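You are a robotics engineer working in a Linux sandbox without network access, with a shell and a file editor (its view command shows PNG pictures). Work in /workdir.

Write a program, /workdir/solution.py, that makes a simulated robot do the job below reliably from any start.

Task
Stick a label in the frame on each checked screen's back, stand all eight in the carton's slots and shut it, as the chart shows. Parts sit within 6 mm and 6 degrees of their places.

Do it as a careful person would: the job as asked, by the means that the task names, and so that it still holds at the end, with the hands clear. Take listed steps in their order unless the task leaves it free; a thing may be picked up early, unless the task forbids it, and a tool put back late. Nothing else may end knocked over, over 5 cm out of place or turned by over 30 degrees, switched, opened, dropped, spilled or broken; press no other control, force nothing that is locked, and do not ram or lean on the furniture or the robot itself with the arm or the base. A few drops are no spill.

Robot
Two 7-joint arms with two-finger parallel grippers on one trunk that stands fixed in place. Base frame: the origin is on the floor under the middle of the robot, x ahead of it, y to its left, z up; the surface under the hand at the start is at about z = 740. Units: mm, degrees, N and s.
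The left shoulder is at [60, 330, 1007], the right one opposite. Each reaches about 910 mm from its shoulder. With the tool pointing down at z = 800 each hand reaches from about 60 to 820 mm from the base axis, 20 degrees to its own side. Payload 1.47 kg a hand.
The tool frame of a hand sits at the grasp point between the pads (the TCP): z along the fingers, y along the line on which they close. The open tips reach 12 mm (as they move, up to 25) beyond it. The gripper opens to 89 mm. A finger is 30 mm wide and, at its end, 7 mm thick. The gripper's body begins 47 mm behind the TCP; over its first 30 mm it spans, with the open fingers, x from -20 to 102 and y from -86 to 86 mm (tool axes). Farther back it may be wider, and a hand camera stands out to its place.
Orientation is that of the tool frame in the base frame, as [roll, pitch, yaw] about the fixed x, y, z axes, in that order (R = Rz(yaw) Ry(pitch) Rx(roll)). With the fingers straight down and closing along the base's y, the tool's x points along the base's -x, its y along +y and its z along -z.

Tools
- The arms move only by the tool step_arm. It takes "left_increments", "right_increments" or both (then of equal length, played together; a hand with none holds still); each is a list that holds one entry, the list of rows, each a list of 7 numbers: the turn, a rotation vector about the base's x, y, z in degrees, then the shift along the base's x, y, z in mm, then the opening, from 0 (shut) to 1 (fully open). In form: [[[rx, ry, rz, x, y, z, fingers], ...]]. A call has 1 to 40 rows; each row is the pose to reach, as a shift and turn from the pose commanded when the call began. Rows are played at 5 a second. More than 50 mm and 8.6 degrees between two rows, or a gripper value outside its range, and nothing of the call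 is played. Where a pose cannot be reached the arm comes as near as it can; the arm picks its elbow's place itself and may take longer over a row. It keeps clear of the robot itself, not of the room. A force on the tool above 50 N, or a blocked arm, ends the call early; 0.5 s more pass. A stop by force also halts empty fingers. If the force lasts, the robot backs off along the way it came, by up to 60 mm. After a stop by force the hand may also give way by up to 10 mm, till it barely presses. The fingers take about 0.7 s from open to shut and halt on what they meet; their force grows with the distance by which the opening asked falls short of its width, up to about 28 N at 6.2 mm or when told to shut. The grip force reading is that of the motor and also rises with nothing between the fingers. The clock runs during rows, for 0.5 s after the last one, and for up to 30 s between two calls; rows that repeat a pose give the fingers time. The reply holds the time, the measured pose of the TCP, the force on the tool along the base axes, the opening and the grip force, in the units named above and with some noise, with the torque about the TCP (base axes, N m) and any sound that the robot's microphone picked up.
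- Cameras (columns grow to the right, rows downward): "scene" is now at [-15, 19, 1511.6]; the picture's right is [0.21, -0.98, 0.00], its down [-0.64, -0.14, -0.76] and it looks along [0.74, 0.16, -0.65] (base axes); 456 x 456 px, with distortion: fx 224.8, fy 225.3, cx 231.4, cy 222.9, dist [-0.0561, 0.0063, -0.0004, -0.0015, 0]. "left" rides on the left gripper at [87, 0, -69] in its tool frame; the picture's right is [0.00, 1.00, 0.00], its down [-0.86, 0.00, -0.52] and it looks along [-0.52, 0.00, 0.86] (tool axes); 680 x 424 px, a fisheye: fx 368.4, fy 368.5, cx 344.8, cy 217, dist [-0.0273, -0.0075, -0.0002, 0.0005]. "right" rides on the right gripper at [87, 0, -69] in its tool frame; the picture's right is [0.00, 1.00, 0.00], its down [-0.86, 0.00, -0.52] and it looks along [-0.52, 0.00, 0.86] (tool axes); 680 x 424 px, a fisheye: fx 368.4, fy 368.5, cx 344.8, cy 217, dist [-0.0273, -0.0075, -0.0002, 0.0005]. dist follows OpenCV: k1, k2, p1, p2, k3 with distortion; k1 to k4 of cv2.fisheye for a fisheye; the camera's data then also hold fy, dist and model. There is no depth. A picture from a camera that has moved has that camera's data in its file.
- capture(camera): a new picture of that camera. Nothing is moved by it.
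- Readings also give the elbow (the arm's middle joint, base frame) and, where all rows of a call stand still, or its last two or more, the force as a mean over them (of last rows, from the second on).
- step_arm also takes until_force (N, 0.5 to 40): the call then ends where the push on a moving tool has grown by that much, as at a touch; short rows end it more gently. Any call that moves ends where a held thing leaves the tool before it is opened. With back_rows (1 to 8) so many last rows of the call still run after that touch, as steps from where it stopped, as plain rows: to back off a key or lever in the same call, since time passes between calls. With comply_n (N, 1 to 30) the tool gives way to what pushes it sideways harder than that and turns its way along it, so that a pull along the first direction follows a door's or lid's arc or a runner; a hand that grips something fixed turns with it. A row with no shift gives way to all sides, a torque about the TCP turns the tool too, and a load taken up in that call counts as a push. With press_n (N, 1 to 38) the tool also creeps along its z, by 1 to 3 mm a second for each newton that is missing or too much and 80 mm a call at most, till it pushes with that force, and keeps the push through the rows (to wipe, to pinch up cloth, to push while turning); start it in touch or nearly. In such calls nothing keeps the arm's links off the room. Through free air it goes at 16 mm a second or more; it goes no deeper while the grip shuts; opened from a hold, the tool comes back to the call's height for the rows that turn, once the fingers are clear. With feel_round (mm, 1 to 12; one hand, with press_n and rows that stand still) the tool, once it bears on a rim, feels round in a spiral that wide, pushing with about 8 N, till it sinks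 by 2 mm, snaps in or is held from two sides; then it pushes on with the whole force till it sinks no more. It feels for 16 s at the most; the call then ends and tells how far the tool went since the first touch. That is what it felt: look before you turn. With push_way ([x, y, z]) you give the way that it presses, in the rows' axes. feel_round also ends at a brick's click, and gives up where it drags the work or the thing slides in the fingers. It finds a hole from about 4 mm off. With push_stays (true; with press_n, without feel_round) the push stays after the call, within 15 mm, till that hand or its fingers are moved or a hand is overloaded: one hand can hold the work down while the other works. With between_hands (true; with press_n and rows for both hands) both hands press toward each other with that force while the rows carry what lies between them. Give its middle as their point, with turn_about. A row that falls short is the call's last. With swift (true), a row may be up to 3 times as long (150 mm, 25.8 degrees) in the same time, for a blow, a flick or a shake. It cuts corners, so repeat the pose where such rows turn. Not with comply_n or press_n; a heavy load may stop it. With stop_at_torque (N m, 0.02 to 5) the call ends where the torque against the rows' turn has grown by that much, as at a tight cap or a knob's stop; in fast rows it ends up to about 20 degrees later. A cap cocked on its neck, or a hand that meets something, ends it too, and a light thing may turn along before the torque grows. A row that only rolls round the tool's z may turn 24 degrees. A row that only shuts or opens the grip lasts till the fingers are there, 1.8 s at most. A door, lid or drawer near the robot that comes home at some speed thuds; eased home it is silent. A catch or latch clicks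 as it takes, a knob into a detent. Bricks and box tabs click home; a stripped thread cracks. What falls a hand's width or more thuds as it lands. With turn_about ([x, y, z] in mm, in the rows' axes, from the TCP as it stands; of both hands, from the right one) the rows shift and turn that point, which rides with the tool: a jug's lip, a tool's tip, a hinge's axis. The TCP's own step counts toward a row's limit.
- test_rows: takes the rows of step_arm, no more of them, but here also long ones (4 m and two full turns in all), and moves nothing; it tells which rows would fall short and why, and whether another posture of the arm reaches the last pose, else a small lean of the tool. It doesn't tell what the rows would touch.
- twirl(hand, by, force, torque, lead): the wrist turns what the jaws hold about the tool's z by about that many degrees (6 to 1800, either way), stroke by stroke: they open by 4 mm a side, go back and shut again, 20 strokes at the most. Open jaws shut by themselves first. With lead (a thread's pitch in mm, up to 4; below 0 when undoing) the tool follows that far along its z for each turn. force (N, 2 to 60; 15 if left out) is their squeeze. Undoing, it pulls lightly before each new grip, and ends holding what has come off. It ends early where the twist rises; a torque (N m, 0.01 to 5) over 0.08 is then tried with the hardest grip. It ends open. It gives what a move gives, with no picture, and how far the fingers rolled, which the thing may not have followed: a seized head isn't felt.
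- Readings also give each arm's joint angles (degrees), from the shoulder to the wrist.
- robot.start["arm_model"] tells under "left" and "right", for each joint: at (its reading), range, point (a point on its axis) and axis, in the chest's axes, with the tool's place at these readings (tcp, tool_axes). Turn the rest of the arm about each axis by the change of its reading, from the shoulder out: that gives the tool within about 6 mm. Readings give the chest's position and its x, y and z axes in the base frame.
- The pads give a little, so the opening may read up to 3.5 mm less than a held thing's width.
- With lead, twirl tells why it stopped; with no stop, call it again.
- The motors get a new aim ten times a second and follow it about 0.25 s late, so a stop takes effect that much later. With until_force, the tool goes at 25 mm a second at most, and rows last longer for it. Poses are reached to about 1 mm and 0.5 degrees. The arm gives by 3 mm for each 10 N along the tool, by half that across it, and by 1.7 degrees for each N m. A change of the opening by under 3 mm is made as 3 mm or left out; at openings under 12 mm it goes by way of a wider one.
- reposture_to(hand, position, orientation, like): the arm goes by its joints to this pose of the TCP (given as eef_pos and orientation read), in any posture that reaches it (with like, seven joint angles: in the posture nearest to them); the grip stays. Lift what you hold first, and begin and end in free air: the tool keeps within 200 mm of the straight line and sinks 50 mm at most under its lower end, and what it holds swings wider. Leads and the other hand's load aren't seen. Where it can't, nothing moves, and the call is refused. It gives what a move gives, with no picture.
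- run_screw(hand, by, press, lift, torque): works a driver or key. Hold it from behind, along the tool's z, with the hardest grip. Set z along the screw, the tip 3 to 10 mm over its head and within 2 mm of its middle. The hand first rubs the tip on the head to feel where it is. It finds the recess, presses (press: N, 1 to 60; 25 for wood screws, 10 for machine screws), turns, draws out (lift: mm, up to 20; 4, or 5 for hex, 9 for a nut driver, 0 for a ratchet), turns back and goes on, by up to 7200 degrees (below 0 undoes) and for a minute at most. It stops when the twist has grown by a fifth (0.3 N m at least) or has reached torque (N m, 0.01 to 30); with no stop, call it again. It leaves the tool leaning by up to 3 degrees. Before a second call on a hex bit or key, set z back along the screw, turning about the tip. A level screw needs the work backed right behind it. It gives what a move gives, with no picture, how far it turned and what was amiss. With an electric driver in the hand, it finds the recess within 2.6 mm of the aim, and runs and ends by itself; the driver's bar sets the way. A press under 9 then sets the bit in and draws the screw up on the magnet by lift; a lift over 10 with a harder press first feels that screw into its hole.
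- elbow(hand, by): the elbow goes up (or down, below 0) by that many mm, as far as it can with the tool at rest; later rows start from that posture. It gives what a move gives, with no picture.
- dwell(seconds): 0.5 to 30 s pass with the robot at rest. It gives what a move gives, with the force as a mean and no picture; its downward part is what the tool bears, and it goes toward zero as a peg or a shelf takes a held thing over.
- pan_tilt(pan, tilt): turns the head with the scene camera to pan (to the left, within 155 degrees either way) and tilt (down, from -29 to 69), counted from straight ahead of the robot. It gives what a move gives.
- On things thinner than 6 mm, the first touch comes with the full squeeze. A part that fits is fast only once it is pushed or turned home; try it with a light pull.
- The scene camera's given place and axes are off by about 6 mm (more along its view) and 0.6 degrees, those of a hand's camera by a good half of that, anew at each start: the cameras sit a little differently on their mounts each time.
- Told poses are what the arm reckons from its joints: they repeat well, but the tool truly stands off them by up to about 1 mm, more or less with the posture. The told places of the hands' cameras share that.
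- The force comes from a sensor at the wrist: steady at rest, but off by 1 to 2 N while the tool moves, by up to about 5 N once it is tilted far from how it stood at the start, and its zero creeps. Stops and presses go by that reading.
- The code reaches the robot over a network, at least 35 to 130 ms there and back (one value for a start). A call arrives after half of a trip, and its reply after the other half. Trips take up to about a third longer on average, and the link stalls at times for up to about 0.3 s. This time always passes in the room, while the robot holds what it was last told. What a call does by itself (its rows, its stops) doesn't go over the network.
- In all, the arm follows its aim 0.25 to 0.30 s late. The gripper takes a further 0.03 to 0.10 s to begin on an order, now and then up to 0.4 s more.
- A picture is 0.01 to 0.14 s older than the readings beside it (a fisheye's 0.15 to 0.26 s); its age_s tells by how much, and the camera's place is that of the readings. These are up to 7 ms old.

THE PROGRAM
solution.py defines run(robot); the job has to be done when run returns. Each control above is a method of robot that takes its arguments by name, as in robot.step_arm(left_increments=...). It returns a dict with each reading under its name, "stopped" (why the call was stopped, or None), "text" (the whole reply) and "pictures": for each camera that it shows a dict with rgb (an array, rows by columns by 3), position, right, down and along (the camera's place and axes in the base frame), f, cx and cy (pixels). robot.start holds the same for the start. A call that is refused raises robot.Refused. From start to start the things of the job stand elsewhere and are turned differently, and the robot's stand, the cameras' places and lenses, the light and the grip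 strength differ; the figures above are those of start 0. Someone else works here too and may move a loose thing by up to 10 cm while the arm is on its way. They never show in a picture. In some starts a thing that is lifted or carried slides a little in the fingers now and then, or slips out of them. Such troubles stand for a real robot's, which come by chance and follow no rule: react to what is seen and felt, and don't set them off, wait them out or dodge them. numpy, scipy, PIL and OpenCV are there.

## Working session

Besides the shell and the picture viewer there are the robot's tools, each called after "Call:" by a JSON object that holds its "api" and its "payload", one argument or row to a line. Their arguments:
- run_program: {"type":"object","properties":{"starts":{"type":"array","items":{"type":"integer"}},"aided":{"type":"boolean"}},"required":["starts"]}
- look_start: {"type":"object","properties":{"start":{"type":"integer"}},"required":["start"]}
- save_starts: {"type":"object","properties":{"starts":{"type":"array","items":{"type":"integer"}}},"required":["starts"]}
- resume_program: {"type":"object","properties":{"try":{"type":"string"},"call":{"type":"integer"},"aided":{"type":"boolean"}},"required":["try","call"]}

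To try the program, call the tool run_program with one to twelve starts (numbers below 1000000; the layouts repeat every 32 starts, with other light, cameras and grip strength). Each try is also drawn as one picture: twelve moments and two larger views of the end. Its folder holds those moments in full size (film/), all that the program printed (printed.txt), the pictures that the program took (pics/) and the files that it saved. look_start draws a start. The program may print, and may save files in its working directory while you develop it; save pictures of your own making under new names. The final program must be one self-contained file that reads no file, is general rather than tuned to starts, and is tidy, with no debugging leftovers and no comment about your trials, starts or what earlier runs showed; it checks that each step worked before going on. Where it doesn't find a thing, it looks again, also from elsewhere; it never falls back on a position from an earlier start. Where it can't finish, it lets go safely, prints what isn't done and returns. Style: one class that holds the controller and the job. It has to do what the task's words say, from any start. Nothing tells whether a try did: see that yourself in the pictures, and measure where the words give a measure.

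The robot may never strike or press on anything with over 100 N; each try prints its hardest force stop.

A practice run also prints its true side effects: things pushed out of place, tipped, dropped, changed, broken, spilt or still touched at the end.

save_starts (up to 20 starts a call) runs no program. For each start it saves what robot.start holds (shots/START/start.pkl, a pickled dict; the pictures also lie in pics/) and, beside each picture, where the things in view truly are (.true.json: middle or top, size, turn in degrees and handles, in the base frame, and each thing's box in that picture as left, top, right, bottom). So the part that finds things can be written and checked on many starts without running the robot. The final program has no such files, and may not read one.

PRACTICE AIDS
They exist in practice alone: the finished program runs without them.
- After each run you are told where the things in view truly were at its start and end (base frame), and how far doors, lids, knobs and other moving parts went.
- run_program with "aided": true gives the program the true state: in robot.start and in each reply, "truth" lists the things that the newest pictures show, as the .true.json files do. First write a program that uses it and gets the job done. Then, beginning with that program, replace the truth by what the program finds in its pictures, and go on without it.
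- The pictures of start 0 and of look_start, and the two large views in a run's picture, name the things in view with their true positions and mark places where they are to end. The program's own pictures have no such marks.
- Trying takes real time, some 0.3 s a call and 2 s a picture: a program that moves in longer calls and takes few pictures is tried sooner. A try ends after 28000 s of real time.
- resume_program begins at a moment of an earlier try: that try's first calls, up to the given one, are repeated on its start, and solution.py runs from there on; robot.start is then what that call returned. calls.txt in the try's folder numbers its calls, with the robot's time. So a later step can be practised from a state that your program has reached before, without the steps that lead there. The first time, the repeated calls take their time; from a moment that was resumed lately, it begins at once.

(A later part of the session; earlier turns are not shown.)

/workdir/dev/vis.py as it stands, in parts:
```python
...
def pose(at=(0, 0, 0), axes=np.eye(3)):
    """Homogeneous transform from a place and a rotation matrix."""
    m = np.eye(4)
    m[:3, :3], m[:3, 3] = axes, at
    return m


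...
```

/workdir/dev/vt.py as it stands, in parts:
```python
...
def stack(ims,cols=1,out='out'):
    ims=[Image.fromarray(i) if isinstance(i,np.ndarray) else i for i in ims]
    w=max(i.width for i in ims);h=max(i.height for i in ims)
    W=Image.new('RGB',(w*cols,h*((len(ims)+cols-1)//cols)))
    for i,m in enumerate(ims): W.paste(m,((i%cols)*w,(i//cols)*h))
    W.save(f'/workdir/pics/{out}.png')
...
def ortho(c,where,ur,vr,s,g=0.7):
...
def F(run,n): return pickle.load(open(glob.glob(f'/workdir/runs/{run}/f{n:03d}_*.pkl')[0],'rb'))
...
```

```bash
cd /workdir/dev; sed -n 1,420p job.py
```

```text
def axes_of(z, x):
    """Orientation with the given z axis and its x axis as near as can be to x."""
    z = vec(*z) / np.linalg.norm(z)
    x = vec(*x) - z * (vec(*x) @ z)
    x /= np.linalg.norm(x)
    return np.column_stack([x, np.cross(z, x), z])


def yaw_of(m):
    return np.degrees(np.arctan2(m[1, 0], m[0, 0]))


def flat(m):
    """The part of a transform that lies in its xy plane."""
    return pose((m[0, 3], m[1, 3], 0), turn(Z, yaw_of(m)))


def distance(a, b):
    """How far two poses are apart, in mm and in degrees."""
    return np.linalg.norm((a - b)[:3, 3]), np.linalg.norm(turn_between(a[:3, :3], b[:3, :3]))


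def grid(xs, ys, zs):
    return np.stack(np.meshgrid(xs, ys, zs, indexing='ij'), -1).astype(float)


def tint(cam, one, other):
    """How much one colour outweighs another in a picture, from -1 to 1."""
    a, b = channel(cam, one), channel(cam, other)
    return (a - b) / (a + b + 10)


def pitched(deg):
    """Tool pointing ahead and deg degrees down, fingers one above the other, camera on the left."""
    return axes_of((cos(deg), 0, -sin(deg)), Y)


def finger_model(width):
    """Outline of the wide open fingers as the hand's own camera sees them (tool frame)."""
    parts = []
    for s in (1, -1):
        inner, outer = s * width / 2, s * (width / 2 + 7.5)
        parts += [edge((15, inner + 2.2 * s, 12), (15, outer - 0.8 * s, 12), Z, 0.4),
                  edge((15, outer, 11), (15, outer, 2), s * Y, 0.8),
                  edge((12, inner, 12), (-12, inner, 12), -s * Y),
                  edge((-15, inner, 9), (-15, inner, -18), -s * Y, 2.5)]
    return np.concatenate(parts)


def carton_model():
    """Tops of the teeth between the slots, and the inner edges of the rim."""
    teeth = [moved(rectangle(15 * k, 60 * s, 2, 10, step=3, trim=0.8), pose((0, 0, -39)))
             for k in range(-3, 4) for s in (1, -1)]
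    rim = [edge((-60, 85.5 * s, -2), (60, 85.5 * s, -2), s * Y, 3) for s in (1, -1)]
    return np.concatenate(teeth + rim)


# The robot.
HANDS = ('left', 'right')
WIDE = 88.8                             # full opening
TIP = 22.8                              # shut fingertips beyond the TCP
LEFT_SHOULDER = vec(60, 330, 1007)
DOWN = axes_of(-Z, -X)
DOWN_ACROSS = axes_of(-Z, -Y)           # fingers closing along x, camera on the right
POSTURE_RACK = (10, 10, -10, 120, 0, 60, -95)
POSTURE_DISPENSER = (95, -45, -80, 150, -130, 40, 20)
POSTURE_LABELLING = (130, -45, -70, 140, -90, 65, 10)
LABELLING_AT = pose((430, -68, 930))    # where a screen is held, back up, between the hands

# The bench. Where to search for each fixture, from the middle of the blue mat.
BENCH_HEIGHT = 740
RACK_NEAR, DISPENSER_NEAR, CARTON_NEAR = (98, 280, 43), (75, -290, 75.5), (144, 0, 84)
COUNT = 8
RACK_PITCH, LABEL_PITCH, SLOT_PITCH = 30, 32, 15
SEAT = -43                              # middle of a seated screen, from the carton's hinges
HOVER = 90                              # height above its seat from which a screen is lowered
FRONT_WALL, FLAP_HINGE, LID_HINGE = -67.5, 87, vec(68, 0, 1)

# A screen's frame lies in the middle of its back: x away from the notch, y to its top edge.
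STANDING = pose((-1.5, 0, 0), axes_of(-X, -Y))
FRAME = pose((0, 8.2, 0))
GRIP_ALONG, GRIP_DEPTH = 40, 13
HALF_WAY = LABELLING_AT @ pose((20, 220, 25), turn(Z, 45) @ STANDING[:3, :3])
# A label's frame lies in its middle: x along its length, z out of its print.
LABEL_DEPTH = 9.5
LABEL_CREEP = vec(0.0, 0, 0)            # a label moves on as it is laid flat
LABEL_IN_HAND = pose((0, 0, TIP - LABEL_DEPTH + 20), axes_of(Y, Z))

RED, GREEN, BLUE, ALL = (1, 0, 0), (0, 1, 0), (0, 0, 1), (1, 1, 1)
MAT = rectangle(0, 0, 49, 159, step=12, trim=20)
LABEL = rectangle(0, 0, 20, 11)
LABEL_ROW = np.concatenate([moved(LABEL[::2], pose((0, LABEL_PITCH * (k - 3.5), 0))) for k in range(COUNT)])
PRINT = np.stack(np.meshgrid(np.arange(-6, 19.1, 0.5), np.arange(-10, 10.1), [0]), -1)[:, :, 0]
PLATE = rectangle(0, 0, 77.5, 34, step=3)
SCREEN = np.concatenate([PLATE, rectangle(19, -16, 47, 6, -1, 4), rectangle(0, 8.2, 21.5, 12.7),
                         rectangle(0, 8.2, 22.7, 13.9, -1)])
SCREEN_TOP = np.concatenate([edge((-74, 34, 0), (74, 34, 0), -Y, 4), edge((-74, 37.5, -3), (74, 37.5, -3), Y, 4),
                             edge((77.5, 32, 0), (77.5, 5, 0), -X), edge((-77.5, 32, 0), (-77.5, 8, 0), X)])
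RACK_ROW = np.concatenate([moved(SCREEN_TOP[SCREEN_TOP[:, 0, 1] > 18][::2],
                                 pose((RACK_PITCH * (k - 3.5), 0, 0)) @ STANDING) for k in range(COUNT)])
CARTON = carton_model()


class Packer:
    """Labels the screens, stands them in the carton and shuts it."""

    def __init__(self, robot):
        self.robot = robot
        self.state = robot.start
        self.aim = {hand: self.tool(hand) for hand in HANDS}
        self.opening = {hand: WIDE for hand in HANDS}
        self.mount = {hand: np.eye(4) for hand in HANDS}    # corrections of the cameras' places
        self.mat = self.rack = self.dispenser = self.carton = None
        self.held = None                                    # the held screen in the left tool's frame
        self.as_gripped = None                              # the same, at the moment it was taken
        self.screen_home = None                             # where that screen stood in the rack
        self.label_home = None                              # where the held label lay on the dispenser
        self.label_print = None
        self.creeps = [LABEL_CREEP]                         # how far labels came to lie from the aim
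        self.grip_errors = []                               # how far labels sat from the usual grip
        self.crooked = []
        self.labelled = self.packed = 0
        self.folded = self.shut = False

    # ------------------------------------------------------------------ readings and motion

    def tool(self, hand):
        axes = Rotation.from_euler('xyz', self.state[hand + '_orientation'], degrees=True).as_matrix()
        return pose(self.state[hand + '_eef_pos'], axes)

    def width(self, hand):
        return self.state[hand + '_width']

    def force(self, hand):
        return vec(*self.state.get(hand + '_mean force', self.state[hand + '_wrist_force']))

    def lost(self):
        """What has gone from a hand that should hold it, or None."""
        if self.held is not None and self.width('left') < 1.5:
            self.held = None
            return 'the screen slipped out of the fingers'
        if self.label_home is not None and self.width('right') < 0.15:
            self.label_home = None
            return 'the label slipped out of the fingers'
        return None

    def look(self, camera):
        """A new picture, with the corrected pose of its camera."""
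        cam = dict(self.robot.capture(camera=camera)['pictures'][camera])
        cam['pose'] = pose(cam['position'], np.column_stack([cam['right'], cam['down'], cam['along']]))
        if camera in HANDS:
            tool = self.tool(camera)
            cam['pose'] = tool @ self.mount[camera] @ inv(tool) @ cam['pose']
        return cam

    def rows(self, hand, way, mm, deg):
        """(pose, opening) rows along a way of poses, openings and (pose, opening) pairs."""
        rows, here, opening = [], self.aim[hand], self.opening[hand]
        for stop in way:
            goal, opening = stop if isinstance(stop, tuple) else (stop, opening) if np.ndim(stop) else (here, stop)
            shift, swing = goal[:3, 3] - here[:3, 3], turn_between(here[:3, :3], goal[:3, :3])
            n = max(1, int(np.ceil(max(np.linalg.norm(shift) / mm, np.linalg.norm(swing) / deg))))
            rows += [(pose(here[:3, 3] + shift * k / n, turn(swing, k / n) @ here[:3, :3]), opening)
                     for k in range(1, n + 1)]
            here = goal
        return rows

    def play(self, plan, options):
        """One call of step_arm, with each hand's rows. Returns why it was stopped, or None."""
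        calls = {}
        for hand, rows in plan.items():
            origin = self.aim[hand]
            calls[hand + '_increments'] = [[
                [*turn_between(origin[:3, :3], m[:3, :3]).tolist(), *(m - origin)[:3, 3].tolist(), gap / WIDE]
                for m, gap in rows]]
        self.state = self.robot.step_arm(**calls, **options)
        stopped = self.state['stopped']
        for hand, rows in plan.items():
            self.aim[hand], self.opening[hand] = rows[-1]
            shift, swing = distance(self.aim[hand], self.tool(hand))
            if shift > 8 or swing > 4:
                stopped = stopped or f'the {hand} arm fell short'
        if stopped:
            self.aim.update({hand: self.tool(hand) for hand in plan})
        return stopped

    def move(self, left=(), right=(), mm=40, deg=8, rest=0, exact=False, **options):
        """Send the hands along their ways. Returns why they were stopped, or None.

        With exact, the way starts from the measured pose, which takes out the arm's standing error.
        """
        ways = {hand: way for hand, way in zip(HANDS, (left, right)) if len(way)}
        if exact:
            self.aim.update({hand: self.tool(hand) for hand in ways})
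        plan = {hand: self.rows(hand, way, mm, deg) for hand, way in ways.items()}
        length = max(map(len, plan.values())) + rest
        plan = {hand: rows + rows[-1:] * (length - len(rows)) for hand, rows in plan.items()}
        for _ in range(8):
            stopped = self.play({hand: rows[:40] for hand, rows in plan.items()}, options)
            lost = self.lost()
            if lost or (stopped and 'left the tool' not in stopped):
                return lost or stopped
            if stopped:
                # The fingers still hold their load: go on from where the hands stand.
                done = int(np.argmin(sum(vec(*(sum(distance(m, self.aim[hand])) for m, _ in rows[:40]))
                                         for hand, rows in plan.items())))
                plan = {hand: self.rows(hand, rows[done:done + 1], mm, deg) + rows[done + 1:]
                        for hand, rows in plan.items()}
                length = max(map(len, plan.values()))
                plan = {hand: rows + rows[-1:] * (length - len(rows)) for hand, rows in plan.items()}
            elif length <= 40:
                return None
            else:
                plan, length = {hand: rows[40:] for hand, rows in plan.items()}, length - 40
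        return stopped

    def go(self, **ways):
        """A move through free air, which has to arrive."""
        stopped = self.move(**ways)
        if stopped:
            raise RuntimeError(stopped)

    def reposture(self, hand, goal, like):
        angles = Rotation.from_matrix(goal[:3, :3]).as_euler('xyz', degrees=True)
        self.state = self.robot.reposture_to(hand=hand, position=goal[:3, 3].tolist(), orientation=angles.tolist(),
                                             like=list(like))
        self.aim[hand] = self.tool(hand)
        if distance(goal, self.aim[hand])[0] > 8:
            raise RuntimeError(self.lost() or self.state['stopped'] or f'the {hand} arm fell short')

    def push(self, hand, way, force, most, step=1.5):
        """From rest in free air, push on along way, by most mm at most. True once it bears that force."""
        free, start, depth = self.force(hand) @ way, self.aim[hand], 0
        missing = force
        while depth < most:
            depth += np.clip(missing / 3, 0.5, step)
            self.go(**{hand: [pose(depth * way) @ start]}, mm=2, rest=3)
            missing = force - (free - self.force(hand) @ way)
            if missing < 0.15 * force:
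                return True
        return False

    # ------------------------------------------------------------------ finding the fixtures

    @staticmethod
    def mat_in(cam, near, span, step, yaws):
        """The pose of the blue mat in a picture, or None."""
        red, blue = channel(cam, RED), channel(cam, BLUE)
        image = 255 * blue / (red + blue + 10)
        mat, on_edge = fit([(cam, image)], MAT, search(cam, image, MAT, near, span, step, yaws), (10, 10, 0, 0, 0, 4))
        return mat if share(on_edge) > 0.55 else None

    def find_mat(self):
        """Find the blue mat on the bench, which tells where to look for all else."""
        for camera, head in (('scene', None), ('left', None), ('right', None),
                             ('scene', (0, 50)), ('scene', (35, 45)), ('scene', (-35, 45))):
            if head:
                self.robot.pan_tilt(pan=head[0], tilt=head[1])
            self.mat = self.mat_in(self.look(camera), pose((450, 0, BENCH_HEIGHT)), (240, 400, 0), 8, range(-30, 31, 5))
            if self.mat is not None:
                return
        raise RuntimeError('the blue mat is not to be seen')

    def survey(self, hand, near, model, colours):
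        """Set a hand's camera right by its own fingers, then find a row of things with it."""
        inward = -np.sign(near[1])
        for view, span in (((-110, 60 * inward, 240), 12), ((-130, 100 * inward, 270), 12), ((-80, 0, 240), 60)):
            self.go(**{hand: [(self.mat @ pose(near) @ pose(view, DOWN), WIDE)]}, rest=2)
            self.mount[hand] = np.eye(4)
            cam, tool, fingers = self.look(hand), self.tool(hand), finger_model(self.width(hand))
            image = channel(cam)
            seen, on_edge = fit([(cam, image)], fingers, search(cam, image, fingers, tool, (10, 8, 12)),
                                (4, 4, 4, 0.4, 0.4, 0.4))
            if share(on_edge) < 0.8:
                continue
            self.mount[hand] = inv(seen) @ tool
            cam['pose'] = tool @ inv(seen) @ cam['pose']
            mat = self.mat_in(cam, self.mat, (30, 30, 0), 2, (-2, 0, 2))
            if mat is not None:
                self.mat = mat
            image = channel(cam, colours)
            row = search(cam, image, model, self.mat @ pose(near), (span, span, 0), 1.5, range(-4, 5, 2))
            row, on_edge = fit([(cam, image)], model, row, (5, 5, 0, 0, 0, 2))
            if share(on_edge) > 0.5:
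                return row
        raise RuntimeError(f'the {hand} hand does not find its stock')

    def find_carton(self):
        """Measure the carton afresh with the left camera, from above."""
        height = 140 if self.held is None else 140 + 120 * abs(self.held[2, 0])
        for view, span in (((-80, 10, height), 6), ((-60, 30, height + 20), 30), ((-90, 40, height + 70), 110)):
            self.go(left=[self.carton @ pose(view, DOWN_ACROSS)], rest=2)
            cam = self.look('left')
            image = channel(cam)
            carton = search(cam, image, CARTON, self.carton, (span, span, 0), 1 + span // 40, (-2, 0, 2))
            carton, on_edge = fit([(cam, image)], CARTON, carton, (5, 5, 0, 0, 0, 2), 3)
            if share(on_edge) > 0.25:
                self.carton = carton
                return cam
        raise RuntimeError('the carton is not to be seen')

    # ------------------------------------------------------------------ taking and putting back

    @staticmethod
    def scoop(label, x, z):
        """The right tool, x ahead of and z above the free end of a label on the dispenser."""
        return label @ pose((x - 20, 0, z), pitched(45))

    def label_grip(self, label):
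        """The right tool that takes a label levered up about its far end, allowing for earlier misses."""
        x, y = self.grip_error()
        reach = 40 + TIP - LABEL_DEPTH - x
        return self.scoop(label @ pose((0, y, 0)), 40 - reach * cos(45), reach * sin(45))

    def grip_error(self):
        return np.median(self.grip_errors, 0) if self.grip_errors else vec(0, 0)

    def pick_label(self, k):
        """Take a label by the end that overhangs the dispenser, scooping from below."""
        near = self.dispenser @ pose((0, LABEL_PITCH * (k - 3.5), 0))
        self.reposture('right', self.scoop(near, 0, 130), POSTURE_DISPENSER)
        for height in (60, 60, 80, 105):
            self.go(right=[(self.scoop(near, -13, height), 24)], rest=2, exact=True)
            cam = self.look('right')
            image = channel(cam, BLUE)
            label = search(cam, image, LABEL, near, (12, 12, 0), 1, range(-12, 13, 4))
            label, on_edge = fit([(cam, image)], LABEL, label, (5, 5, 0, 0, 0, 5))
            if share(on_edge) < 0.7:
                continue
            self.label_print = pattern(cam, apply(label, PRINT))
            aim = label @ pose((0, self.grip_error()[1], 0))
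            self.go(right=[self.scoop(aim, -13, 50), self.scoop(aim, -13, 18.3)], mm=10, rest=1)
            self.go(right=[self.scoop(aim, -2.5, 18.3), self.label_grip(label)], mm=4, rest=1, exact=True)
            self.go(right=[0], rest=1)
            self.label_home = label
            stopped = self.lost() or self.move(right=[self.scoop(aim, 0, 130)], mm=15)
            if not stopped:
                return
            if self.label_home is not None:
                raise RuntimeError(stopped)
        raise RuntimeError('a label could not be taken')

    def return_label(self):
        label = self.label_home
        self.reposture('right', self.scoop(label, 0, 130), POSTURE_DISPENSER)
        self.go(right=[self.label_grip(label)], mm=10, rest=1)
        self.label_home = None
        self.go(right=[24, self.scoop(label, -2.5, 18.3), self.scoop(label, -13, 18.3)], mm=4)
        self.go(right=[self.scoop(label, -13, 130)], mm=15)

    def slot(self, k):
        """A screen's pose in the k-th slot from the back."""
        return self.carton @ pose((SLOT_PITCH * (3.5 - k), 0, SEAT)) @ STANDING

    @staticmethod
    def screen_grip(slot):
        """The left tool in a screen's frame, leaning as far as the arm needs to reach the slot."""
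        for lean in range(0, 50, 5):
            axes = axes_of(-Y, X) @ turn(Y, lean)
            grip = pose(vec(GRIP_ALONG, 37.5 - GRIP_DEPTH, -1.5) - TIP * axes[:, 2], axes)
            tool = pose((0, 0, HOVER)) @ slot @ grip
            arm = tool[:3, 3] - LEFT_SHOULDER
            along = arm @ tool[:3, 2]
            if np.hypot(along - 247, np.linalg.norm(arm - along * tool[:3, 2]) - 76) < 630:
                break
        return grip

    def pick_screen(self, k):
        """Take the k-th screen from the front out of the rack, by its top edge."""
        place = self.rack @ pose((RACK_PITCH * (k - 3.5), 0, 0))
        grip = self.screen_grip(self.slot(k))
        self.reposture('left', self.rack @ pose((-40, 0, 217), DOWN_ACROSS), POSTURE_RACK)
        for view in ((-65, -10, 100), (-65, -10, 100), (-45, 0, 115), (-85, 0, 115), (-65, -10, 100)):
            self.go(left=[(place @ pose(view, DOWN_ACROSS), 16)], rest=2, exact=True)
            cam = self.look('left')
            image = channel(cam)
            screen = search(cam, image, SCREEN_TOP, place @ STANDING, (10, 0, 10))
            screen, on_edge = fit([(cam, image)], SCREEN_TOP, screen, (5, 0, 5, 1, 2, 0.3), 3)
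            if share(on_edge) < 0.5:
                continue
            hold = screen @ grip
            self.go(left=[pose((0, 0, 45)) @ hold, pose((0, 0, 25)) @ hold], mm=25, rest=1)
            if self.move(left=[hold], mm=5, exact=True, until_force=5):
                self.go(left=[pose((0, 0, 60)) @ hold], mm=15)
                continue
            self.go(left=[0], rest=1)
            self.held = self.as_gripped = inv(grip) @ flat(grip @ inv(self.tool('left')) @ screen)
            self.screen_home = self.tool('left') @ self.held
            stopped = self.lost() or self.move(left=[pose((0, 0, 100)) @ hold], mm=15)
            if not stopped:
                return
            if self.held is not None:
                raise RuntimeError(stopped)
            self.go(left=[pose((0, 0, 100)) @ hold], mm=15)
        raise RuntimeError('a screen could not be taken')

    def lower_screen(self, seat, short):
        """Lower the held screen to short mm above a seat and let go. False if it meets something on the way."""
        tool = seat @ inv(self.held)
        self.go(left=[pose((0, 0, HOVER)) @ tool], rest=1)
        self.go(left=[pose((0, 0, HOVER - 2)) @ tool], exact=True)
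        self.move(left=[pose((0, 0, short)) @ tool], mm=5, until_force=3.5)
        if self.held is not None and self.tool('left')[2, 3] - tool[2, 3] > short + 12:
            self.go(left=[pose((0, 0, HOVER + 10)) @ tool], mm=15)
            return False
        self.held = None
        self.go(left=[9], rest=2)
        self.go(left=[pose((0, 0, 45)) @ self.aim['left']], mm=15)
        return True

    def return_screen(self):
        """Stand the held screen in the rack again."""
        self.go(left=[pose((0, 0, HOVER + 30)) @ self.screen_home @ inv(self.held)])
        for aside in (0, 1, -1, 2, -2):
            if self.lower_screen(self.screen_home @ pose((0, 0, aside)), 1):
                self.go(left=[pose((0, 0, 60)) @ self.aim['left']])
                return
        raise RuntimeError('the screen does not go back into the rack')
```

```bash
cd /workdir/dev; sed -n 420,700p job.py
```

```text
        raise RuntimeError('the screen does not go back into the rack')

    # ------------------------------------------------------------------ labelling

    def present(self, via):
        """Bring the screen, back up, under the right hand."""
        self.reposture('right', LABELLING_AT @ pose((-10, 8, 105), pitched(45)), POSTURE_LABELLING)
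        self.go(left=[m @ inv(self.held) for m in (*via, pose((0, 50, 0)) @ LABELLING_AT, LABELLING_AT)])

    def face_off(self, shift=(0, 0, 0)):
        """Put the right hand where each hand's camera sees what the other holds."""
        self.go(right=[self.aim['left'] @ pose(vec(-15, 85, 38) + shift, axes_of(-Y, -Z))], rest=2)

    def park_right(self):
        self.go(right=[pose((LABELLING_AT[0, 3], min(-200, self.carton[1, 3] - 280), 1020), pitched(90))])

    def inspect_screen(self):
        """Measure the held screen with the right camera. Returns the picture and the screen's pose."""
        for shift, span, yaw in (((0, 0, 0), 14, 16), ((10, 15, 5), 24, 30), ((-10, 30, 15), 24, 44)):
            self.face_off(shift)
            cam = self.look('right')
            image = channel(cam, BLUE)
            screen = self.tool('left') @ self.held
            seen = search(cam, image, SCREEN, screen, (span, span, 0), 1, range(-yaw, yaw + 1, 2))
            seen, on_edge = fit([(cam, image)], SCREEN, seen, (5, 5, 1.5, 1, 1, 3), 3)
            if share(on_edge) > 0.5:
                self.held = self.held @ flat(inv(screen) @ seen)
                return cam, seen
        raise RuntimeError('the held screen is not to be seen')

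    def slide(self):
        """How far the screen has slid and turned at the fingertips since it was taken."""
        tips = pose((0, 0, TIP))
        return distance(inv(self.held) @ tips, inv(self.as_gripped) @ tips)

    def secure_screen(self, k):
        """Measure the presented screen; one that has slid goes back to the rack and is taken anew."""
        for _ in range(4):
            _, screen = self.inspect_screen()
            shift, swing = self.slide()
            if shift < 4.5 and swing < 8:
                return screen
            self.park_right()
            self.go(left=[m @ inv(self.held) for m in (pose((0, 50, 0)) @ LABELLING_AT, HALF_WAY)])
            self.return_screen()
            self.pick_screen(k)
            self.present([HALF_WAY])
        raise RuntimeError('the screen keeps sliding in the fingers')

    def inspect_label(self):
        """Measure the held label with the left camera. Returns its offset from the usual grip."""
        for shift, span, yaw in ((None, 7, 18), ((0, 10, 5), 10, 36), ((10, 0, -5), 10, 36)):
            if shift:
                self.face_off(shift)
            usual = self.tool('right') @ LABEL_IN_HAND
            seen, score = match(self.look('left'), PRINT, self.label_print, usual, span, yaw)
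            if score > 0.6:
                return inv(usual) @ seen
        raise RuntimeError('the held label is not to be seen')

    def lay_label(self, place, offset):
        """Set the label's far end down, let go, swing the near end down after it and press it on."""
        depth = LABEL_DEPTH - offset[0, 3]
        askew = LABEL_IN_HAND @ pose((offset[0, 3], 0, 0)) @ inv(offset) @ inv(LABEL_IN_HAND)

        def at(pitch, gap, slope, x=0, z=0):
            axes = pitched(pitch)
            end = vec(20 - 40 * cos(slope) + x, 0, 40 * sin(slope) + z)
            return place @ pose(end + (depth - 23.2) * axes[:, 2] + gap / 2 * axes[:, 1], axes) @ askew, gap

        self.go(right=[at(45, 0, 45, z=12)], mm=20, rest=1)
        self.go(right=[at(45, 0, 45, z=0.3)], mm=4, rest=1, exact=True)
        self.label_home = None
        self.go(right=[14], rest=1)
        self.go(right=[at(45, 14, 30), at(45, 14, 24), at(45, 14, 17), at(60, 14, 16), at(70, 14, 14.5),
                       at(80, 14, 14, -0.5), at(90, 14, 14, -1)], mm=3, deg=5, rest=2)
        for x in (-13, 1):
            self.go(right=[place @ pose((x, 0, 24.5), pitched(90))], mm=5, rest=3)
            if not self.push('right', -Z, 5.5, 9):
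                raise RuntimeError('the label could not be pressed on')
            self.go(right=[place @ pose((x, 0, 28), pitched(90))], mm=5)

    def stick_label(self, k):
        """Stick the held label into the frame on the presented screen, and see where it lies."""
        screen = self.secure_screen(k)
        offset = self.inspect_label()
        self.grip_errors.append(self.grip_error() + np.clip(offset[:2, 3], -3, 3))
        creep = np.mean(self.creeps, 0)
        self.lay_label(screen @ FRAME @ pose(-creep), offset)
        for _ in range(2):
            cam, screen = self.inspect_screen()
            label, score = match(cam, PRINT, self.label_print, screen @ FRAME, 16, 18)
            if score > 0.6:
                break
        else:
            raise RuntimeError('the label is not on the screen')
        shift, swing = distance(screen @ FRAME, label)
        if shift > 6 or swing > 6:
            self.crooked.append(k + 1)
        elif shift < 3:
            self.creeps.append(creep + (inv(screen @ FRAME) @ label)[:3, 3])

    # ------------------------------------------------------------------ packing

    def stow_screen(self, k):
        """Stand the presented screen in the k-th slot from the back."""
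        carry = pose(((LABELLING_AT[0, 3] + self.carton[0, 3]) / 2 - 30, self.carton[1, 3] / 2 + 50, 1010), DOWN_ACROSS)
        for attempt, aside in enumerate((0, 0, 2.5, -2.5, 0)):
            if attempt:
                self.go(left=[carry])
                self.present([])
            if attempt or self.slide()[0] > 4.5:
                self.secure_screen(k)
            shift, swing = distance(self.held, self.as_gripped)
            if shift < 3 and swing < 1.5:
                self.held = pose((self.as_gripped - self.held)[:3, 3] / 2) @ self.held
            self.park_right()
            self.go(left=[carry])
            self.find_carton()
            seat = self.slot(k) @ pose((aside, 0, 0))
            tips = apply(inv(self.carton) @ seat @ inv(self.held), [(15, 0, TIP), (-15, 0, TIP)])
            if self.lower_screen(seat, max(3, (-2 if k == 0 else -12) - tips[:, 2].min())):
                break
        else:
            raise RuntimeError('the screen does not go into its slot')
        for _ in range(2):
            cam = self.find_carton()
            image = channel(cam)
            screen = search(cam, image, SCREEN_TOP, self.slot(k), (4, 0, 4))
            _, on_edge = fit([(cam, image)], SCREEN_TOP, screen, (3, 0.3, 3, 1, 1, 0.3), 3)
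            if share(on_edge) > 0.4:
                return
        raise RuntimeError('the screen is not seated in its slot')

    # ------------------------------------------------------------------ shutting the carton

    def fingertip(self, at, axes):
        """The tool pose that puts the shut fingertips at a point of the carton's frame."""
        return self.carton @ pose(vec(*at) - TIP * axes[:, 2], axes)

    def flap_is_in(self, hand, side):
        """Whether plain card, seen from above, hides the grey ends of the screens."""
        cam = self.look(hand)
        warmth = tint(cam, RED, BLUE)
        ends, middle = (np.nanmedian(sample(warmth, project(cam, apply(self.carton, grid(range(-30, 31, 3), ys, [12])))))
                        for ys in (side * np.arange(70, 81), side * np.arange(20, 41, 2)))
        return ends - middle > 0.08

    def fold_flaps(self):
        """Sweep both dust flaps in and flat, so that they stay leaning over the screens."""
        def way(side, points):
            axes = axes_of((0.35, -0.4 * side, -0.85), -X)
            return [(self.fingertip((-40, side * (FLAP_HINGE + y), z), axes), 0) for y, z in points]

        def both(points, **options):
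            self.go(left=way(1, points), right=way(-1, points), **options)

        sweep = [(30, 14), (15, 22)] + [(6.3 - 33 * cos(a), 4 + 33 * sin(a)) for a in (90, 75, 60, 45, 30, 15, 5)]
        views = {hand: [self.carton @ pose((-50, 115 * side, 130), DOWN)] for hand, side in zip(HANDS, (1, -1))}
        self.go(left=[(self.mat @ pose((40, 170, 260), DOWN), 0)], right=[(self.mat @ pose((40, -170, 260), DOWN), 0)])
        for low in (12, 4, 4):
            both([(55, 120)])
            both([(55, low)], mm=25)
            both(sweep, mm=8, rest=2, exact=True)
            both([(0, 70), (40, 110)], mm=25)
            self.go(**views, rest=2)
            if self.flap_is_in('left', 1) and self.flap_is_in('right', -1):
                return
        raise RuntimeError('a dust flap does not stay folded in')

    def lid_hook(self, angle, y=62):
        """The left tool behind the lid, reaching in from the side, when the lid stands at that angle."""
        high = np.clip((angle - 30) / 130, 0, 1)
        azimuth, pitch, radius = 20 * high - 90, 50 - 35 * high, 90 - 15 * high
        axes = axes_of((cos(azimuth) * cos(pitch), sin(azimuth) * cos(pitch), -sin(pitch)), Z)
        return self.fingertip(LID_HINGE + vec(-radius * cos(angle), y, radius * sin(angle)), axes)

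    def lid_hold(self, angle):
        """The left tool on top of the nearly shut lid, holding it at that angle."""
        height = 12.6 + 100 * sin(angle) / cos(angle)
        return self.fingertip(LID_HINGE + vec(-100, 62, height), axes_of((0, -cos(50), -sin(50)), Z))

    def tuck_pusher(self, x, z):
        """The right tool with the upper corner of its fingertips x behind the carton's front wall."""
        return self.fingertip(vec(FRONT_WALL + x, -45, z) - 6.3 * pitched(45)[:, 1], pitched(45))

    def lid_is_shut(self):
        """Whether, seen from the front, the printed lid meets the printed wall with no tuck or gap between."""
        self.go(right=[self.tuck_pusher(-45, 45)], rest=2)
        cam = self.look('right')
        front = grid([FRONT_WALL - 1.5], range(0, 61, 2), np.arange(-24, 14, 0.5))
        redness = np.nanmedian(sample(tint(cam, RED, GREEN), project(cam, apply(self.carton, front))), (0, 1))
        return np.sum(redness < 0.55 * redness.max()) * 0.5 < 8.5

    def shut_lid(self):
        """Bring the lid down with the left hand, while the right pushes its tuck behind the front wall."""
        self.go(right=[self.carton @ pose((-200, -120, 150), pitched(90)), self.tuck_pusher(-110, 90)])
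        behind = self.lid_hook(160, 130)
        self.go(left=[self.carton @ pose((0, 220, 140), turn(Z, 90) @ DOWN), pose((0, 0, 70)) @ behind, behind])
        self.go(left=[self.lid_hook(160)], mm=20)
        self.go(left=[self.lid_hook(angle) for angle in range(155, 25, -5)] + [self.lid_hold(20)], mm=15)
        for angle in (10, 11.5, 9, 10):
            self.go(left=[self.lid_hold(angle + 2)], right=[self.tuck_pusher(-35, 40), self.tuck_pusher(-25, 9)],
                    mm=20, rest=1)
            self.go(left=[self.lid_hold(angle)], right=[self.tuck_pusher(-4, 9)], mm=5, rest=3, exact=True)
            self.push('right', self.carton[:3, 0], 3.2, 14, 1)
            self.go(left=[self.lid_hold(6)], mm=1, rest=1)
            self.go(right=[self.tuck_pusher(-20, 12)], mm=5)
            self.go(left=[self.lid_hold(2)], mm=2, rest=3)
            self.push('left', -Z, 9, 14)
            self.go(left=[self.lid_hold(25)], mm=10, rest=3)
            if self.lid_is_shut():
                return
        raise RuntimeError('the lid does not stay shut')

    # ------------------------------------------------------------------ the whole job

    def do_job(self):
        self.find_mat()
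        self.rack = self.survey('left', RACK_NEAR, RACK_ROW, ALL)
        self.carton = self.mat @ pose(CARTON_NEAR)
        self.dispenser = self.survey('right', DISPENSER_NEAR, LABEL_ROW, BLUE)
        self.go(left=[16], right=[24])
        for k in range(COUNT):
            self.pick_label(k)
            self.pick_screen(k)
            self.present([HALF_WAY])
            self.stick_label(k)
            self.labelled += 1
            self.stow_screen(k)
            self.packed += 1
        self.fold_flaps()
        self.folded = True
        self.shut_lid()
        self.shut = True

    def lift_hands(self):
        """Take both hands up and away from each other, clear of the work."""
        for hand, side in (('right', -1), ('left', 1)):
            here = self.tool(hand)
            self.move(**{hand: [pose((-30, 40 * side, np.clip(1000 - here[2, 3], 0, 120))) @ here]}, mm=25, exact=True)

    def let_go(self):
        """Put back what the hands still hold."""
        for load, put_back in ((self.label_home, self.return_label), (self.held, self.return_screen)):
            if load is not None:
                try:
                    put_back()
                except (RuntimeError, self.robot.Refused) as trouble:
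                    print(f'Could not put back what a hand holds: {trouble}.')

    def report(self):
        undone = [f'{COUNT - self.labelled} screens have no label'] * (self.labelled < COUNT)
        undone += [f'the label on screen {k} is off its frame' for k in self.crooked]
        undone += [f'{COUNT - self.packed} screens are not in their slots'] * (self.packed < COUNT)
        undone += ['the dust flaps are not folded in'] * (not self.folded)
        undone += ['the lid is not shut'] * (not self.shut)
        print(f"Not done: {'; '.join(undone)}." if undone else 'All eight screens are labelled and packed, '
                                                               'and the carton is shut.')

    def work(self):
        try:
            self.do_job()
        except (RuntimeError, self.robot.Refused) as trouble:
            print(f'Stopped: {trouble}.')
        self.lift_hands()
        self.let_go()
        self.report()


def run(robot):
    Packer(robot).work()
```

```bash
cd /workdir/dev; cat dbg.py; cat x6.py; cat mk2.sh; cat vt.py; cat show.py; ls /workdir /workdir/dev | head -100
```

```text
import pickle, traceback, time, os
np.set_printoptions(suppress=True, linewidth=200)
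def six(m): return np.round(np.r_[m[:3, 3], Rotation.from_matrix(m[:3, :3]).as_rotvec(degrees=True)], 1)
def sx(m, idx=(0, 1, 2, 3, 4, 5)): return '[' + ' '.join(f'{a:g}' for a in six(m)[list(idx)] + 0.0) + ']'
LOG = open('log.txt', 'a', buffering=1)
def log(*a): print(*a, file=LOG)
_fit, _match = fit, match
NUM = [0]; LAST = {}; LOW = {}
def low(name, v): LOW[name] = min(LOW.get(name, 9), round(float(v), 2))
def fit(views, model, where, spread, reach=5.0):
    w, ok = _fit(views, model, where, spread, reach)
    name = next((k for k, v in globals().items() if v is model), 'other')
    NUM[0] += 1; LAST[name] = w, share(ok); low(name, share(ok))
    pickle.dump(dict(cam=views[0][0], model=model, prior=where, pose=w, ok=ok), open(f'f{NUM[0]:03d}_{name}.pkl', 'wb'))
    log(f'  fit {NUM[0]} {name} {sx(w)} share {share(ok):.2f}')
    return w, ok
def match(cam, points, shades, where, span, yaw):
    w, sc = _match(cam, points, shades, where, span, yaw)
    NUM[0] += 1; LAST['match'] = w, sc, inv(where) @ w; low('match', sc)
    pickle.dump(dict(cam=cam, points=points, shades=shades, prior=where, pose=w), open(f'f{NUM[0]:03d}_match.pkl', 'wb'))
    log(f'  match {NUM[0]} {sx(inv(where) @ w)} score {sc:.2f}')
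    return w, sc
class Dev(Packer):
    errs = []
    def things(s):
        T = s.state.get('truth') or []
        return T['things'] if isinstance(T, dict) else T
    def near(s, name, at):
        L = [t for t in s.things() if name in t['name']]
        if not L: return None
        t = min(L, key=lambda t: np.linalg.norm(vec(*t['centre']) - at[:3, 3]))
        return np.round(apply(inv(at), t['centre']), 1).tolist(), t.get('yaw'), t.get('tilt')
    def q(s, h): return [round(a) for a in s.state[h + '_joint angles']]
    def heard(s):
        return [l[:90] for l in s.state['text'].split('\n') if not l.startswith(('left', 'right', 'clock', 'chest', 'head', 'stops so far'))]
    def who(s): return '/'.join(f.name for f in traceback.extract_stack() if f.name not in ('run', 'work', 'do_job', 'go', 'move', 'play', 'who', '<module>', 'reposture') and 'solution' in f.filename)
    def play(s, plan, options):
        r = super().play(plan, options)
        if r or s.heard():
            m = f"!! t={s.state['clock']:.0f} k={s.packed} {s.who()} {(r or '')[:75]} {[h for h in s.heard() if not h.startswith('stopped')]} w {s.width('left')} {s.width('right')} at {[s.state[h + '_eef_pos'] for h in plan]}"
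            print(m); log(m)
        for h in plan:
            log(f"t={s.state['clock']:.1f} {s.who()} {h} {s.state[h + '_eef_pos']} err {sx(inv(plan[h][-1][0]) @ s.tool(h))} F {s.force(h)} w {s.width(h)} q {s.q(h)}")
        return r
    def reposture(s, h, goal, like):
        try: super().reposture(h, goal, like)
        finally:
            log(f"t={s.state['clock']:.1f} {s.who()} repost {h} err {sx(inv(goal) @ s.tool(h))} {s.q(h)}")
            if s.heard(): print('!! repost', s.who(), s.heard())
    def look(s, cam):
        s.last_cam = super().look(cam); return s.last_cam
    def keep(s, name):
        NUM[0] += 1
        c = dict(s.last_cam); c['tools'] = {h: s.tool(h) for h in HANDS}; c['carton'] = s.carton
        pickle.dump(c, open(f's{NUM[0]:03d}_{name}.pkl', 'wb'))
    def snap(s, cam, name):
        s.look(cam); s.keep(name)
    def save(s, name):
        pickle.dump({k: v for k, v in s.__dict__.items() if k not in ('robot', 'state', 'last_cam')}, open(f'state_{name}.pkl', 'wb'))
        log(f"STATE {name} t={s.state['clock']:.1f}")
    def inspect_label(s):
        s.off = super().inspect_label(); s.offsc = LAST['match'][1]; return s.off
    def inspect_screen(s):
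        r = super().inspect_screen()
        sh, sw = s.slide(); log(f'  slide {sh:.1f} {sw:.1f} {sx(inv(s.as_gripped) @ s.held, (0, 1, 5))}')
        if sh > 3.5 or sw > 2: print(f"!! t={s.state['clock']:.0f} k={s.packed} {s.who()} slide {sx(inv(s.as_gripped) @ s.held, (0, 1, 5))}")
        return r
    def pick_label(s, k):
        s.save(f'cycle{k}'); super().pick_label(k)
    def stick_label(s, k):
        super().stick_label(k)
        log(f"LABEL {k} lean {np.degrees(np.arcsin(abs(s.as_gripped[2, 0]))):.0f} held {sx(inv(s.as_gripped) @ s.held, (0, 1, 5))} inhand {sx(s.off, (0, 1, 5))} {s.offsc:.2f} -> label {sx(LAST['match'][2], (0, 1, 5))} {LAST['match'][1]:.2f}")
        s.errs.append(sx(LAST['match'][2], (0, 1, 5)))
    def fold_flaps(s):
        s.save('flaps'); super().fold_flaps()
    def shut_lid(s):
        s.save('lid'); super().shut_lid()
    def flap_is_in(s, h, side):
        r = super().flap_is_in(h, side); s.keep(f'flap_{h}'); log('FLAP', h, r)
        if not r: print('!! flap', h)
        return r
    def lid_is_shut(s):
        r = super().lid_is_shut(); s.keep('lid'); log('LID', r)
        if not r: print('!! lid not shut')
        return r
    def report(s):
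        print('labels', ' '.join(s.errs)); print('low', LOW, f"t={s.state['clock']:.0f}"); super().report()
def run(robot):
    Dev(robot).work()
class Exp(Dev):
    def lay_label(self, place, offset):
        place = place @ pose(np.mean(self.creeps, 0))
        depth = LABEL_DEPTH - offset[0, 3]
        askew = LABEL_IN_HAND @ pose((offset[0, 3], 0, 0)) @ inv(offset) @ inv(LABEL_IN_HAND)
        def at(pitch, gap, slope, x=0, z=0):
            axes = pitched(pitch)
            end = vec(20 - 40 * cos(slope) + x, 0, 40 * sin(slope) + z)
            return place @ pose(end + (depth - 23.2) * axes[:, 2] + gap / 2 * axes[:, 1], axes) @ askew, gap
        out = []
        def st(tag):
            self.look('right')
            c, yaw, t = self.near('label', place)
            out.append(f"{tag}:t{t} far{c[0] + 20 * cos(t):.1f} y{c[1]:.0f}/{(yaw + 180) % 180 - 90:.0f}")
        self.go(right=[at(45, 0, 45, z=12)], mm=20, rest=1)
        self.go(right=[at(45, 0, 45, z=0.3)], mm=4, rest=1, exact=True)
        self.label_home = None
        g = (24, 19)[self.packed % 2]
        self.go(right=[g], rest=1); st('open')
        slope = np.degrees(np.arctan2(depth, g)) + 6
        self.go(right=[at(45, g, max(slope, 32)), at(60, g, slope), at(75, g, slope), at(90, g, slope)], mm=3, deg=5, rest=3); st('b90')
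        free = self.force('right')[2]
        while 40 * sin(slope) - depth > 2.5:
            slope -= 2
            self.go(right=[at(90, g, slope)], rest=3)
            if self.force('right')[2] - free > 1.2: break
        st(f"load{self.force('right')[2] - free:.1f} z{40 * sin(slope) - depth:.1f}")
        self.go(right=[g + 8], rest=1); st('off')
        here = inv(place) @ self.aim['right']
        for x, gap in ((here[0, 3], g + 8), (-3, 14)):
            self.go(right=[(place @ pose((x, here[1, 3], 27), pitched(90)), gap)], mm=5, rest=3)
            if not self.push('right', -Z, 5.5, 12, 2):
                raise RuntimeError('the label could not be pressed on')
            self.go(right=[place @ pose((x, here[1, 3], 28), pitched(90))], mm=5)
        print(f'  g{g} d{depth:.1f}', ' | '.join(out))
def run(robot):
    Exp(robot).work()
#!/bin/bash
cd /workdir/dev; cat vis.py job.py "$@" > ../solution.py; python3 -c "import ast;ast.parse(open('../solution.py').read())"
import sys; sys.path.insert(0,'/workdir/dev')
from vis import *
import pickle, glob
from PIL import Image, ImageDraw
def cam_of(p):
    c=dict(p); c['pose']=pose(p['position'],np.array([p['right'],p['down'],p['along']]).T); return c
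def tool_of(r,h): return pose(r[h+'_eef_pos'],Rotation.from_euler('xyz',r[h+'_orientation'],degrees=True).as_matrix())
def start(i): return pickle.load(open(f'/workdir/shots/{i}/start.pkl','rb'))
def snap(run,name): return cam_of(pickle.load(open(glob.glob(f'/workdir/runs/{run}*/snap_{name}.pkl')[0],'rb')))
def draw(cam,items,box=None,s=2,g=0.7,pad=25):
    P=[project(cam,apply(w,m[:,0])) for m,w,*_ in items]
    H,W=cam['rgb'].shape[:2]
    if box is None:
        A=np.concatenate(P); box=(max(0,int(A[:,0].min()-pad)),max(0,int(A[:,1].min()-pad)),min(W,int(A[:,0].max()+pad)),min(H,int(A[:,1].max()+pad)))
    im=Image.fromarray((255*(cam['rgb']/255.)**g).astype('uint8')).crop(box); im=im.resize((int(im.width*s),int(im.height*s)),Image.LANCZOS); d=ImageDraw.Draw(im)
    for uv,it in zip(P,items):
        ok=it[2] if len(it)>2 else np.ones(len(uv))
        for (u,v),o in zip(uv,ok):
            u,v=(u+.5-box[0])*s,(v+.5-box[1])*s
            d.ellipse([u-1,v-1,u+1,v+1],fill=(0,255,0) if o==1 else (255,0,0))
    return im.rotate(180) if cam['model']=='fisheye' else im
def stack(ims,cols=1,out='out'):
    ims=[Image.fromarray(i) if isinstance(i,np.ndarray) else i for i in ims]
    w=max(i.width for i in ims);h=max(i.height for i in ims)
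    W=Image.new('RGB',(w*cols,h*((len(ims)+cols-1)//cols)))
    for i,m in enumerate(ims): W.paste(m,((i%cols)*w,(i//cols)*h))
    W.save(f'/workdir/pics/{out}.png')
def six(m): return np.round(np.r_[m[:3,3],Rotation.from_matrix(m[:3,:3]).as_rotvec(degrees=True)],2)
np.set_printoptions(suppress=True,linewidth=200)
def finger_model0(w,zt=12,a=15,t=7.5,b=15):
    m=[]
    for s in (1,-1):
        i,o=s*w/2,s*(w/2+t)
        m+=[edge((a,i+s*2.2,zt),(a,o-s*.8,zt),Z,.4),edge((a,o,zt-1),(a,o,zt-10),s*Y,.8),edge((b-3,i,zt),(-b+3,i,zt),-s*Y,2),edge((-b,i,zt-3),(-b,i,zt-30),-s*Y,2.5)]
    return np.concatenate(m)
_off={}
def offset(st,h,zt=12):
    if (st,h) not in _off:
        s=start(st); c=cam_of(s['pictures'][h]); T=tool_of(s,h); im=channel(c)
        m=finger_model0(s[h+'_width'],zt); w=search(c,im,m,T,(8,7,10),1); w,ok=fit([(c,im)],m,w,(4,4,4,.4,.4,.4)); _off[st,h]=inv(T)@w
    return _off[st,h]
def fixed(c,T,off):
    c=dict(c); c['pose']=T@inv(off)@inv(T)@c['pose']; return c
def csnap(run,st,h,name):
    c=snap(f'{run}_start{st}',name); return fixed(c,tool_of(c['readings'],h),offset(st,h))
def cstart(st,h):
    s=start(st); return fixed(cam_of(s['pictures'][h]),tool_of(s,h),offset(st,h))
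PAD={0:(460,150),1:(360,150),2:(410,50),6:(410,50),10:(410,50),3:(460,100),11:(460,100),4:(410,-50),5:(510,150),7:(410,100),8:(410,0),9:(460,50),15:(460,50),12:(360,100),13:(510,0),14:(410,150)}
def shifted(m,d):
    m=m.copy(); m[:,0]+=d; return m
def ortho(c,where,ur,vr,s,g=0.7):
    U,W=np.meshgrid(np.arange(ur[0],ur[1],1/s),np.arange(vr[0],vr[1],1/s))
    m=project(c,apply(where,np.stack([U,W,0*U],-1))).astype('float32')
    im=cv2.remap(c['rgb'],m[...,0],m[...,1],cv2.INTER_CUBIC)
    im=Image.fromarray((255*(im/255.)**g).astype('uint8'));d=ImageDraw.Draw(im,'RGBA')
    for a in range(int(np.ceil(ur[0]/10))*10,int(ur[1]),10):
        d.line([((a-ur[0])*s,0),((a-ur[0])*s,im.height)],fill=(0,255,0,50));d.text(((a-ur[0])*s+1,0),str(a),fill=(255,255,0))
    for a in range(int(np.ceil(vr[0]/10))*10,int(vr[1]),10):
        d.line([(0,(a-vr[0])*s),(im.width,(a-vr[0])*s)],fill=(0,255,0,50));d.text((0,(a-vr[0])*s+1),str(a),fill=(255,255,0))
    return im
def F(run,n): return pickle.load(open(glob.glob(f'/workdir/runs/{run}/f{n:03d}_*.pkl')[0],'rb'))
exec(open('/workdir/dev/job.py').read())
import sys; sys.path.insert(0,'/workdir/dev')
from vt import *
# usage: show.py cols width run:num ...
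cols,W=int(sys.argv[1]),int(sys.argv[2]); ims=[]
for a in sys.argv[3:]:
    run,nums=a.split(':')
    for n in nums.split(','):
        f=glob.glob(f'/workdir/runs/{run}/f{int(n):03d}_*.pkl')[0]; d=pickle.load(open(f,'rb'))
        if 'model' in d: it=(d['model'],d['pose'],d['ok']); pad=25
        else: it=(rectangle(0,0,20,11),d['pose']); pad=45
        P=project(d['cam'],apply(it[1],it[0][:,0])); ext=np.minimum(np.ptp(P,axis=0)+2*pad,(680,424))
        im=draw(d['cam'],[it],s=min(W/ext[0],W*.65/ext[1]),pad=pad); ImageDraw.Draw(im).text((3,3),run+' '+f.split('/')[-1][:-4],fill=(255,255,0)); ims.append(im)
stack(ims,cols)
/workdir:
dev
pics
runs
shots
solution.py
start0

/workdir/dev:
base.py
bun.py
cam.py
clo.py
crop.py
dbg.py
e1.py
e10.py
e11.py
e12.py
e13.py
e14.py
e15.py
e16.py
e17.py
e2.py
e3.py
e4.py
e5.py
e6.py
e7.py
e8.py
e9.py
job.py
job_v1.py
k1.py
k2.py
k3.py
k4.py
k5.py
kin.py
kinb.py
mk.sh
mk2.sh
p1.py
p2.py
show.py
v1.py
view.py
vis.py
vt.py
x1.py
x2.py
x3.py
x4.py
x5.py
x6.py
```

```bash
cd /workdir/runs; ls; ls 028*start12 | grep CARTON; grep CARTON 028*start12/log.txt
```

```text
002_start1
003_start0
004_start0
005_start0
006_start0
007_start0
008_start0
009_start0
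010_start0
011_start0
012_start0
013_start0
014_start0
014_start12
015_start12
016_start0
017_start12
017_start13
018_start0
019_start0
020_start0
021_start1
021_start12
021_start2
021_start3
021_start4
021_start5
022_start0
022_start13
023_start0
024_start0
024_start13
025_start0
025_start13
026_start12
026_start5
027_start12
028_start12
028_start5
f014_CARTON.pkl
f015_CARTON.pkl
f023_CARTON.pkl
f024_CARTON.pkl
f032_CARTON.pkl
f033_CARTON.pkl
f041_CARTON.pkl
f042_CARTON.pkl
f050_CARTON.pkl
f051_CARTON.pkl
f059_CARTON.pkl
f060_CARTON.pkl
f068_CARTON.pkl
f070_CARTON.pkl
f071_CARTON.pkl
f079_CARTON.pkl
f080_CARTON.pkl
  fit 14 CARTON [506.3 99.1 824 0 0 0.1] share 0.86
  fit 15 CARTON [507 98.4 824 0 0 0.4] share 0.81
  fit 23 CARTON [507 98.8 824 0 0 0.4] share 0.78
  fit 24 CARTON [507 98.8 824 0 0 0.5] share 0.82
  fit 32 CARTON [506.8 98.6 824 0 0 0.4] share 0.72
  fit 33 CARTON [506.6 98.4 824 0 0 0.5] share 0.65
  fit 41 CARTON [506.9 99 824 0 0 0.4] share 0.73
  fit 42 CARTON [506.9 98.7 824 0 0 0.4] share 0.65
  fit 50 CARTON [507.1 98.8 824 0 0 0.5] share 0.52
  fit 51 CARTON [506.8 98.9 824 0 0 0.5] share 0.51
  fit 59 CARTON [506.7 98.5 824 0 0 0.6] share 0.54
  fit 60 CARTON [503.7 98.3 824 0 0 1.5] share 0.40
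  fit 68 CARTON [503.5 99 824 0 0 0.8] share 0.47
  fit 70 CARTON [503.1 98.4 824 0 0 1] share 0.47
  fit 71 CARTON [503.3 98.1 824 0 0 1.1] share 0.41
  fit 79 CARTON [503 98.8 824 0 0 0.8] share 0.47
  fit 80 CARTON [501.6 97.9 824 0 0 0.5] share 0.38
```

```bash
cd /workdir/dev; cat > k6.py <<'E'
from vt import *
ims=[]
ref=F('028_start12',42)['pose']
for n in (14,60,79,80):
    d=F('028_start12',n); c=d['cam']
    ims.append(ortho(c,ref@pose((0,0,-2)),(-90,90),(-100,100),3.2))
stack(ims,2)
E
python3 k6.py
```

```text
(no output)
```

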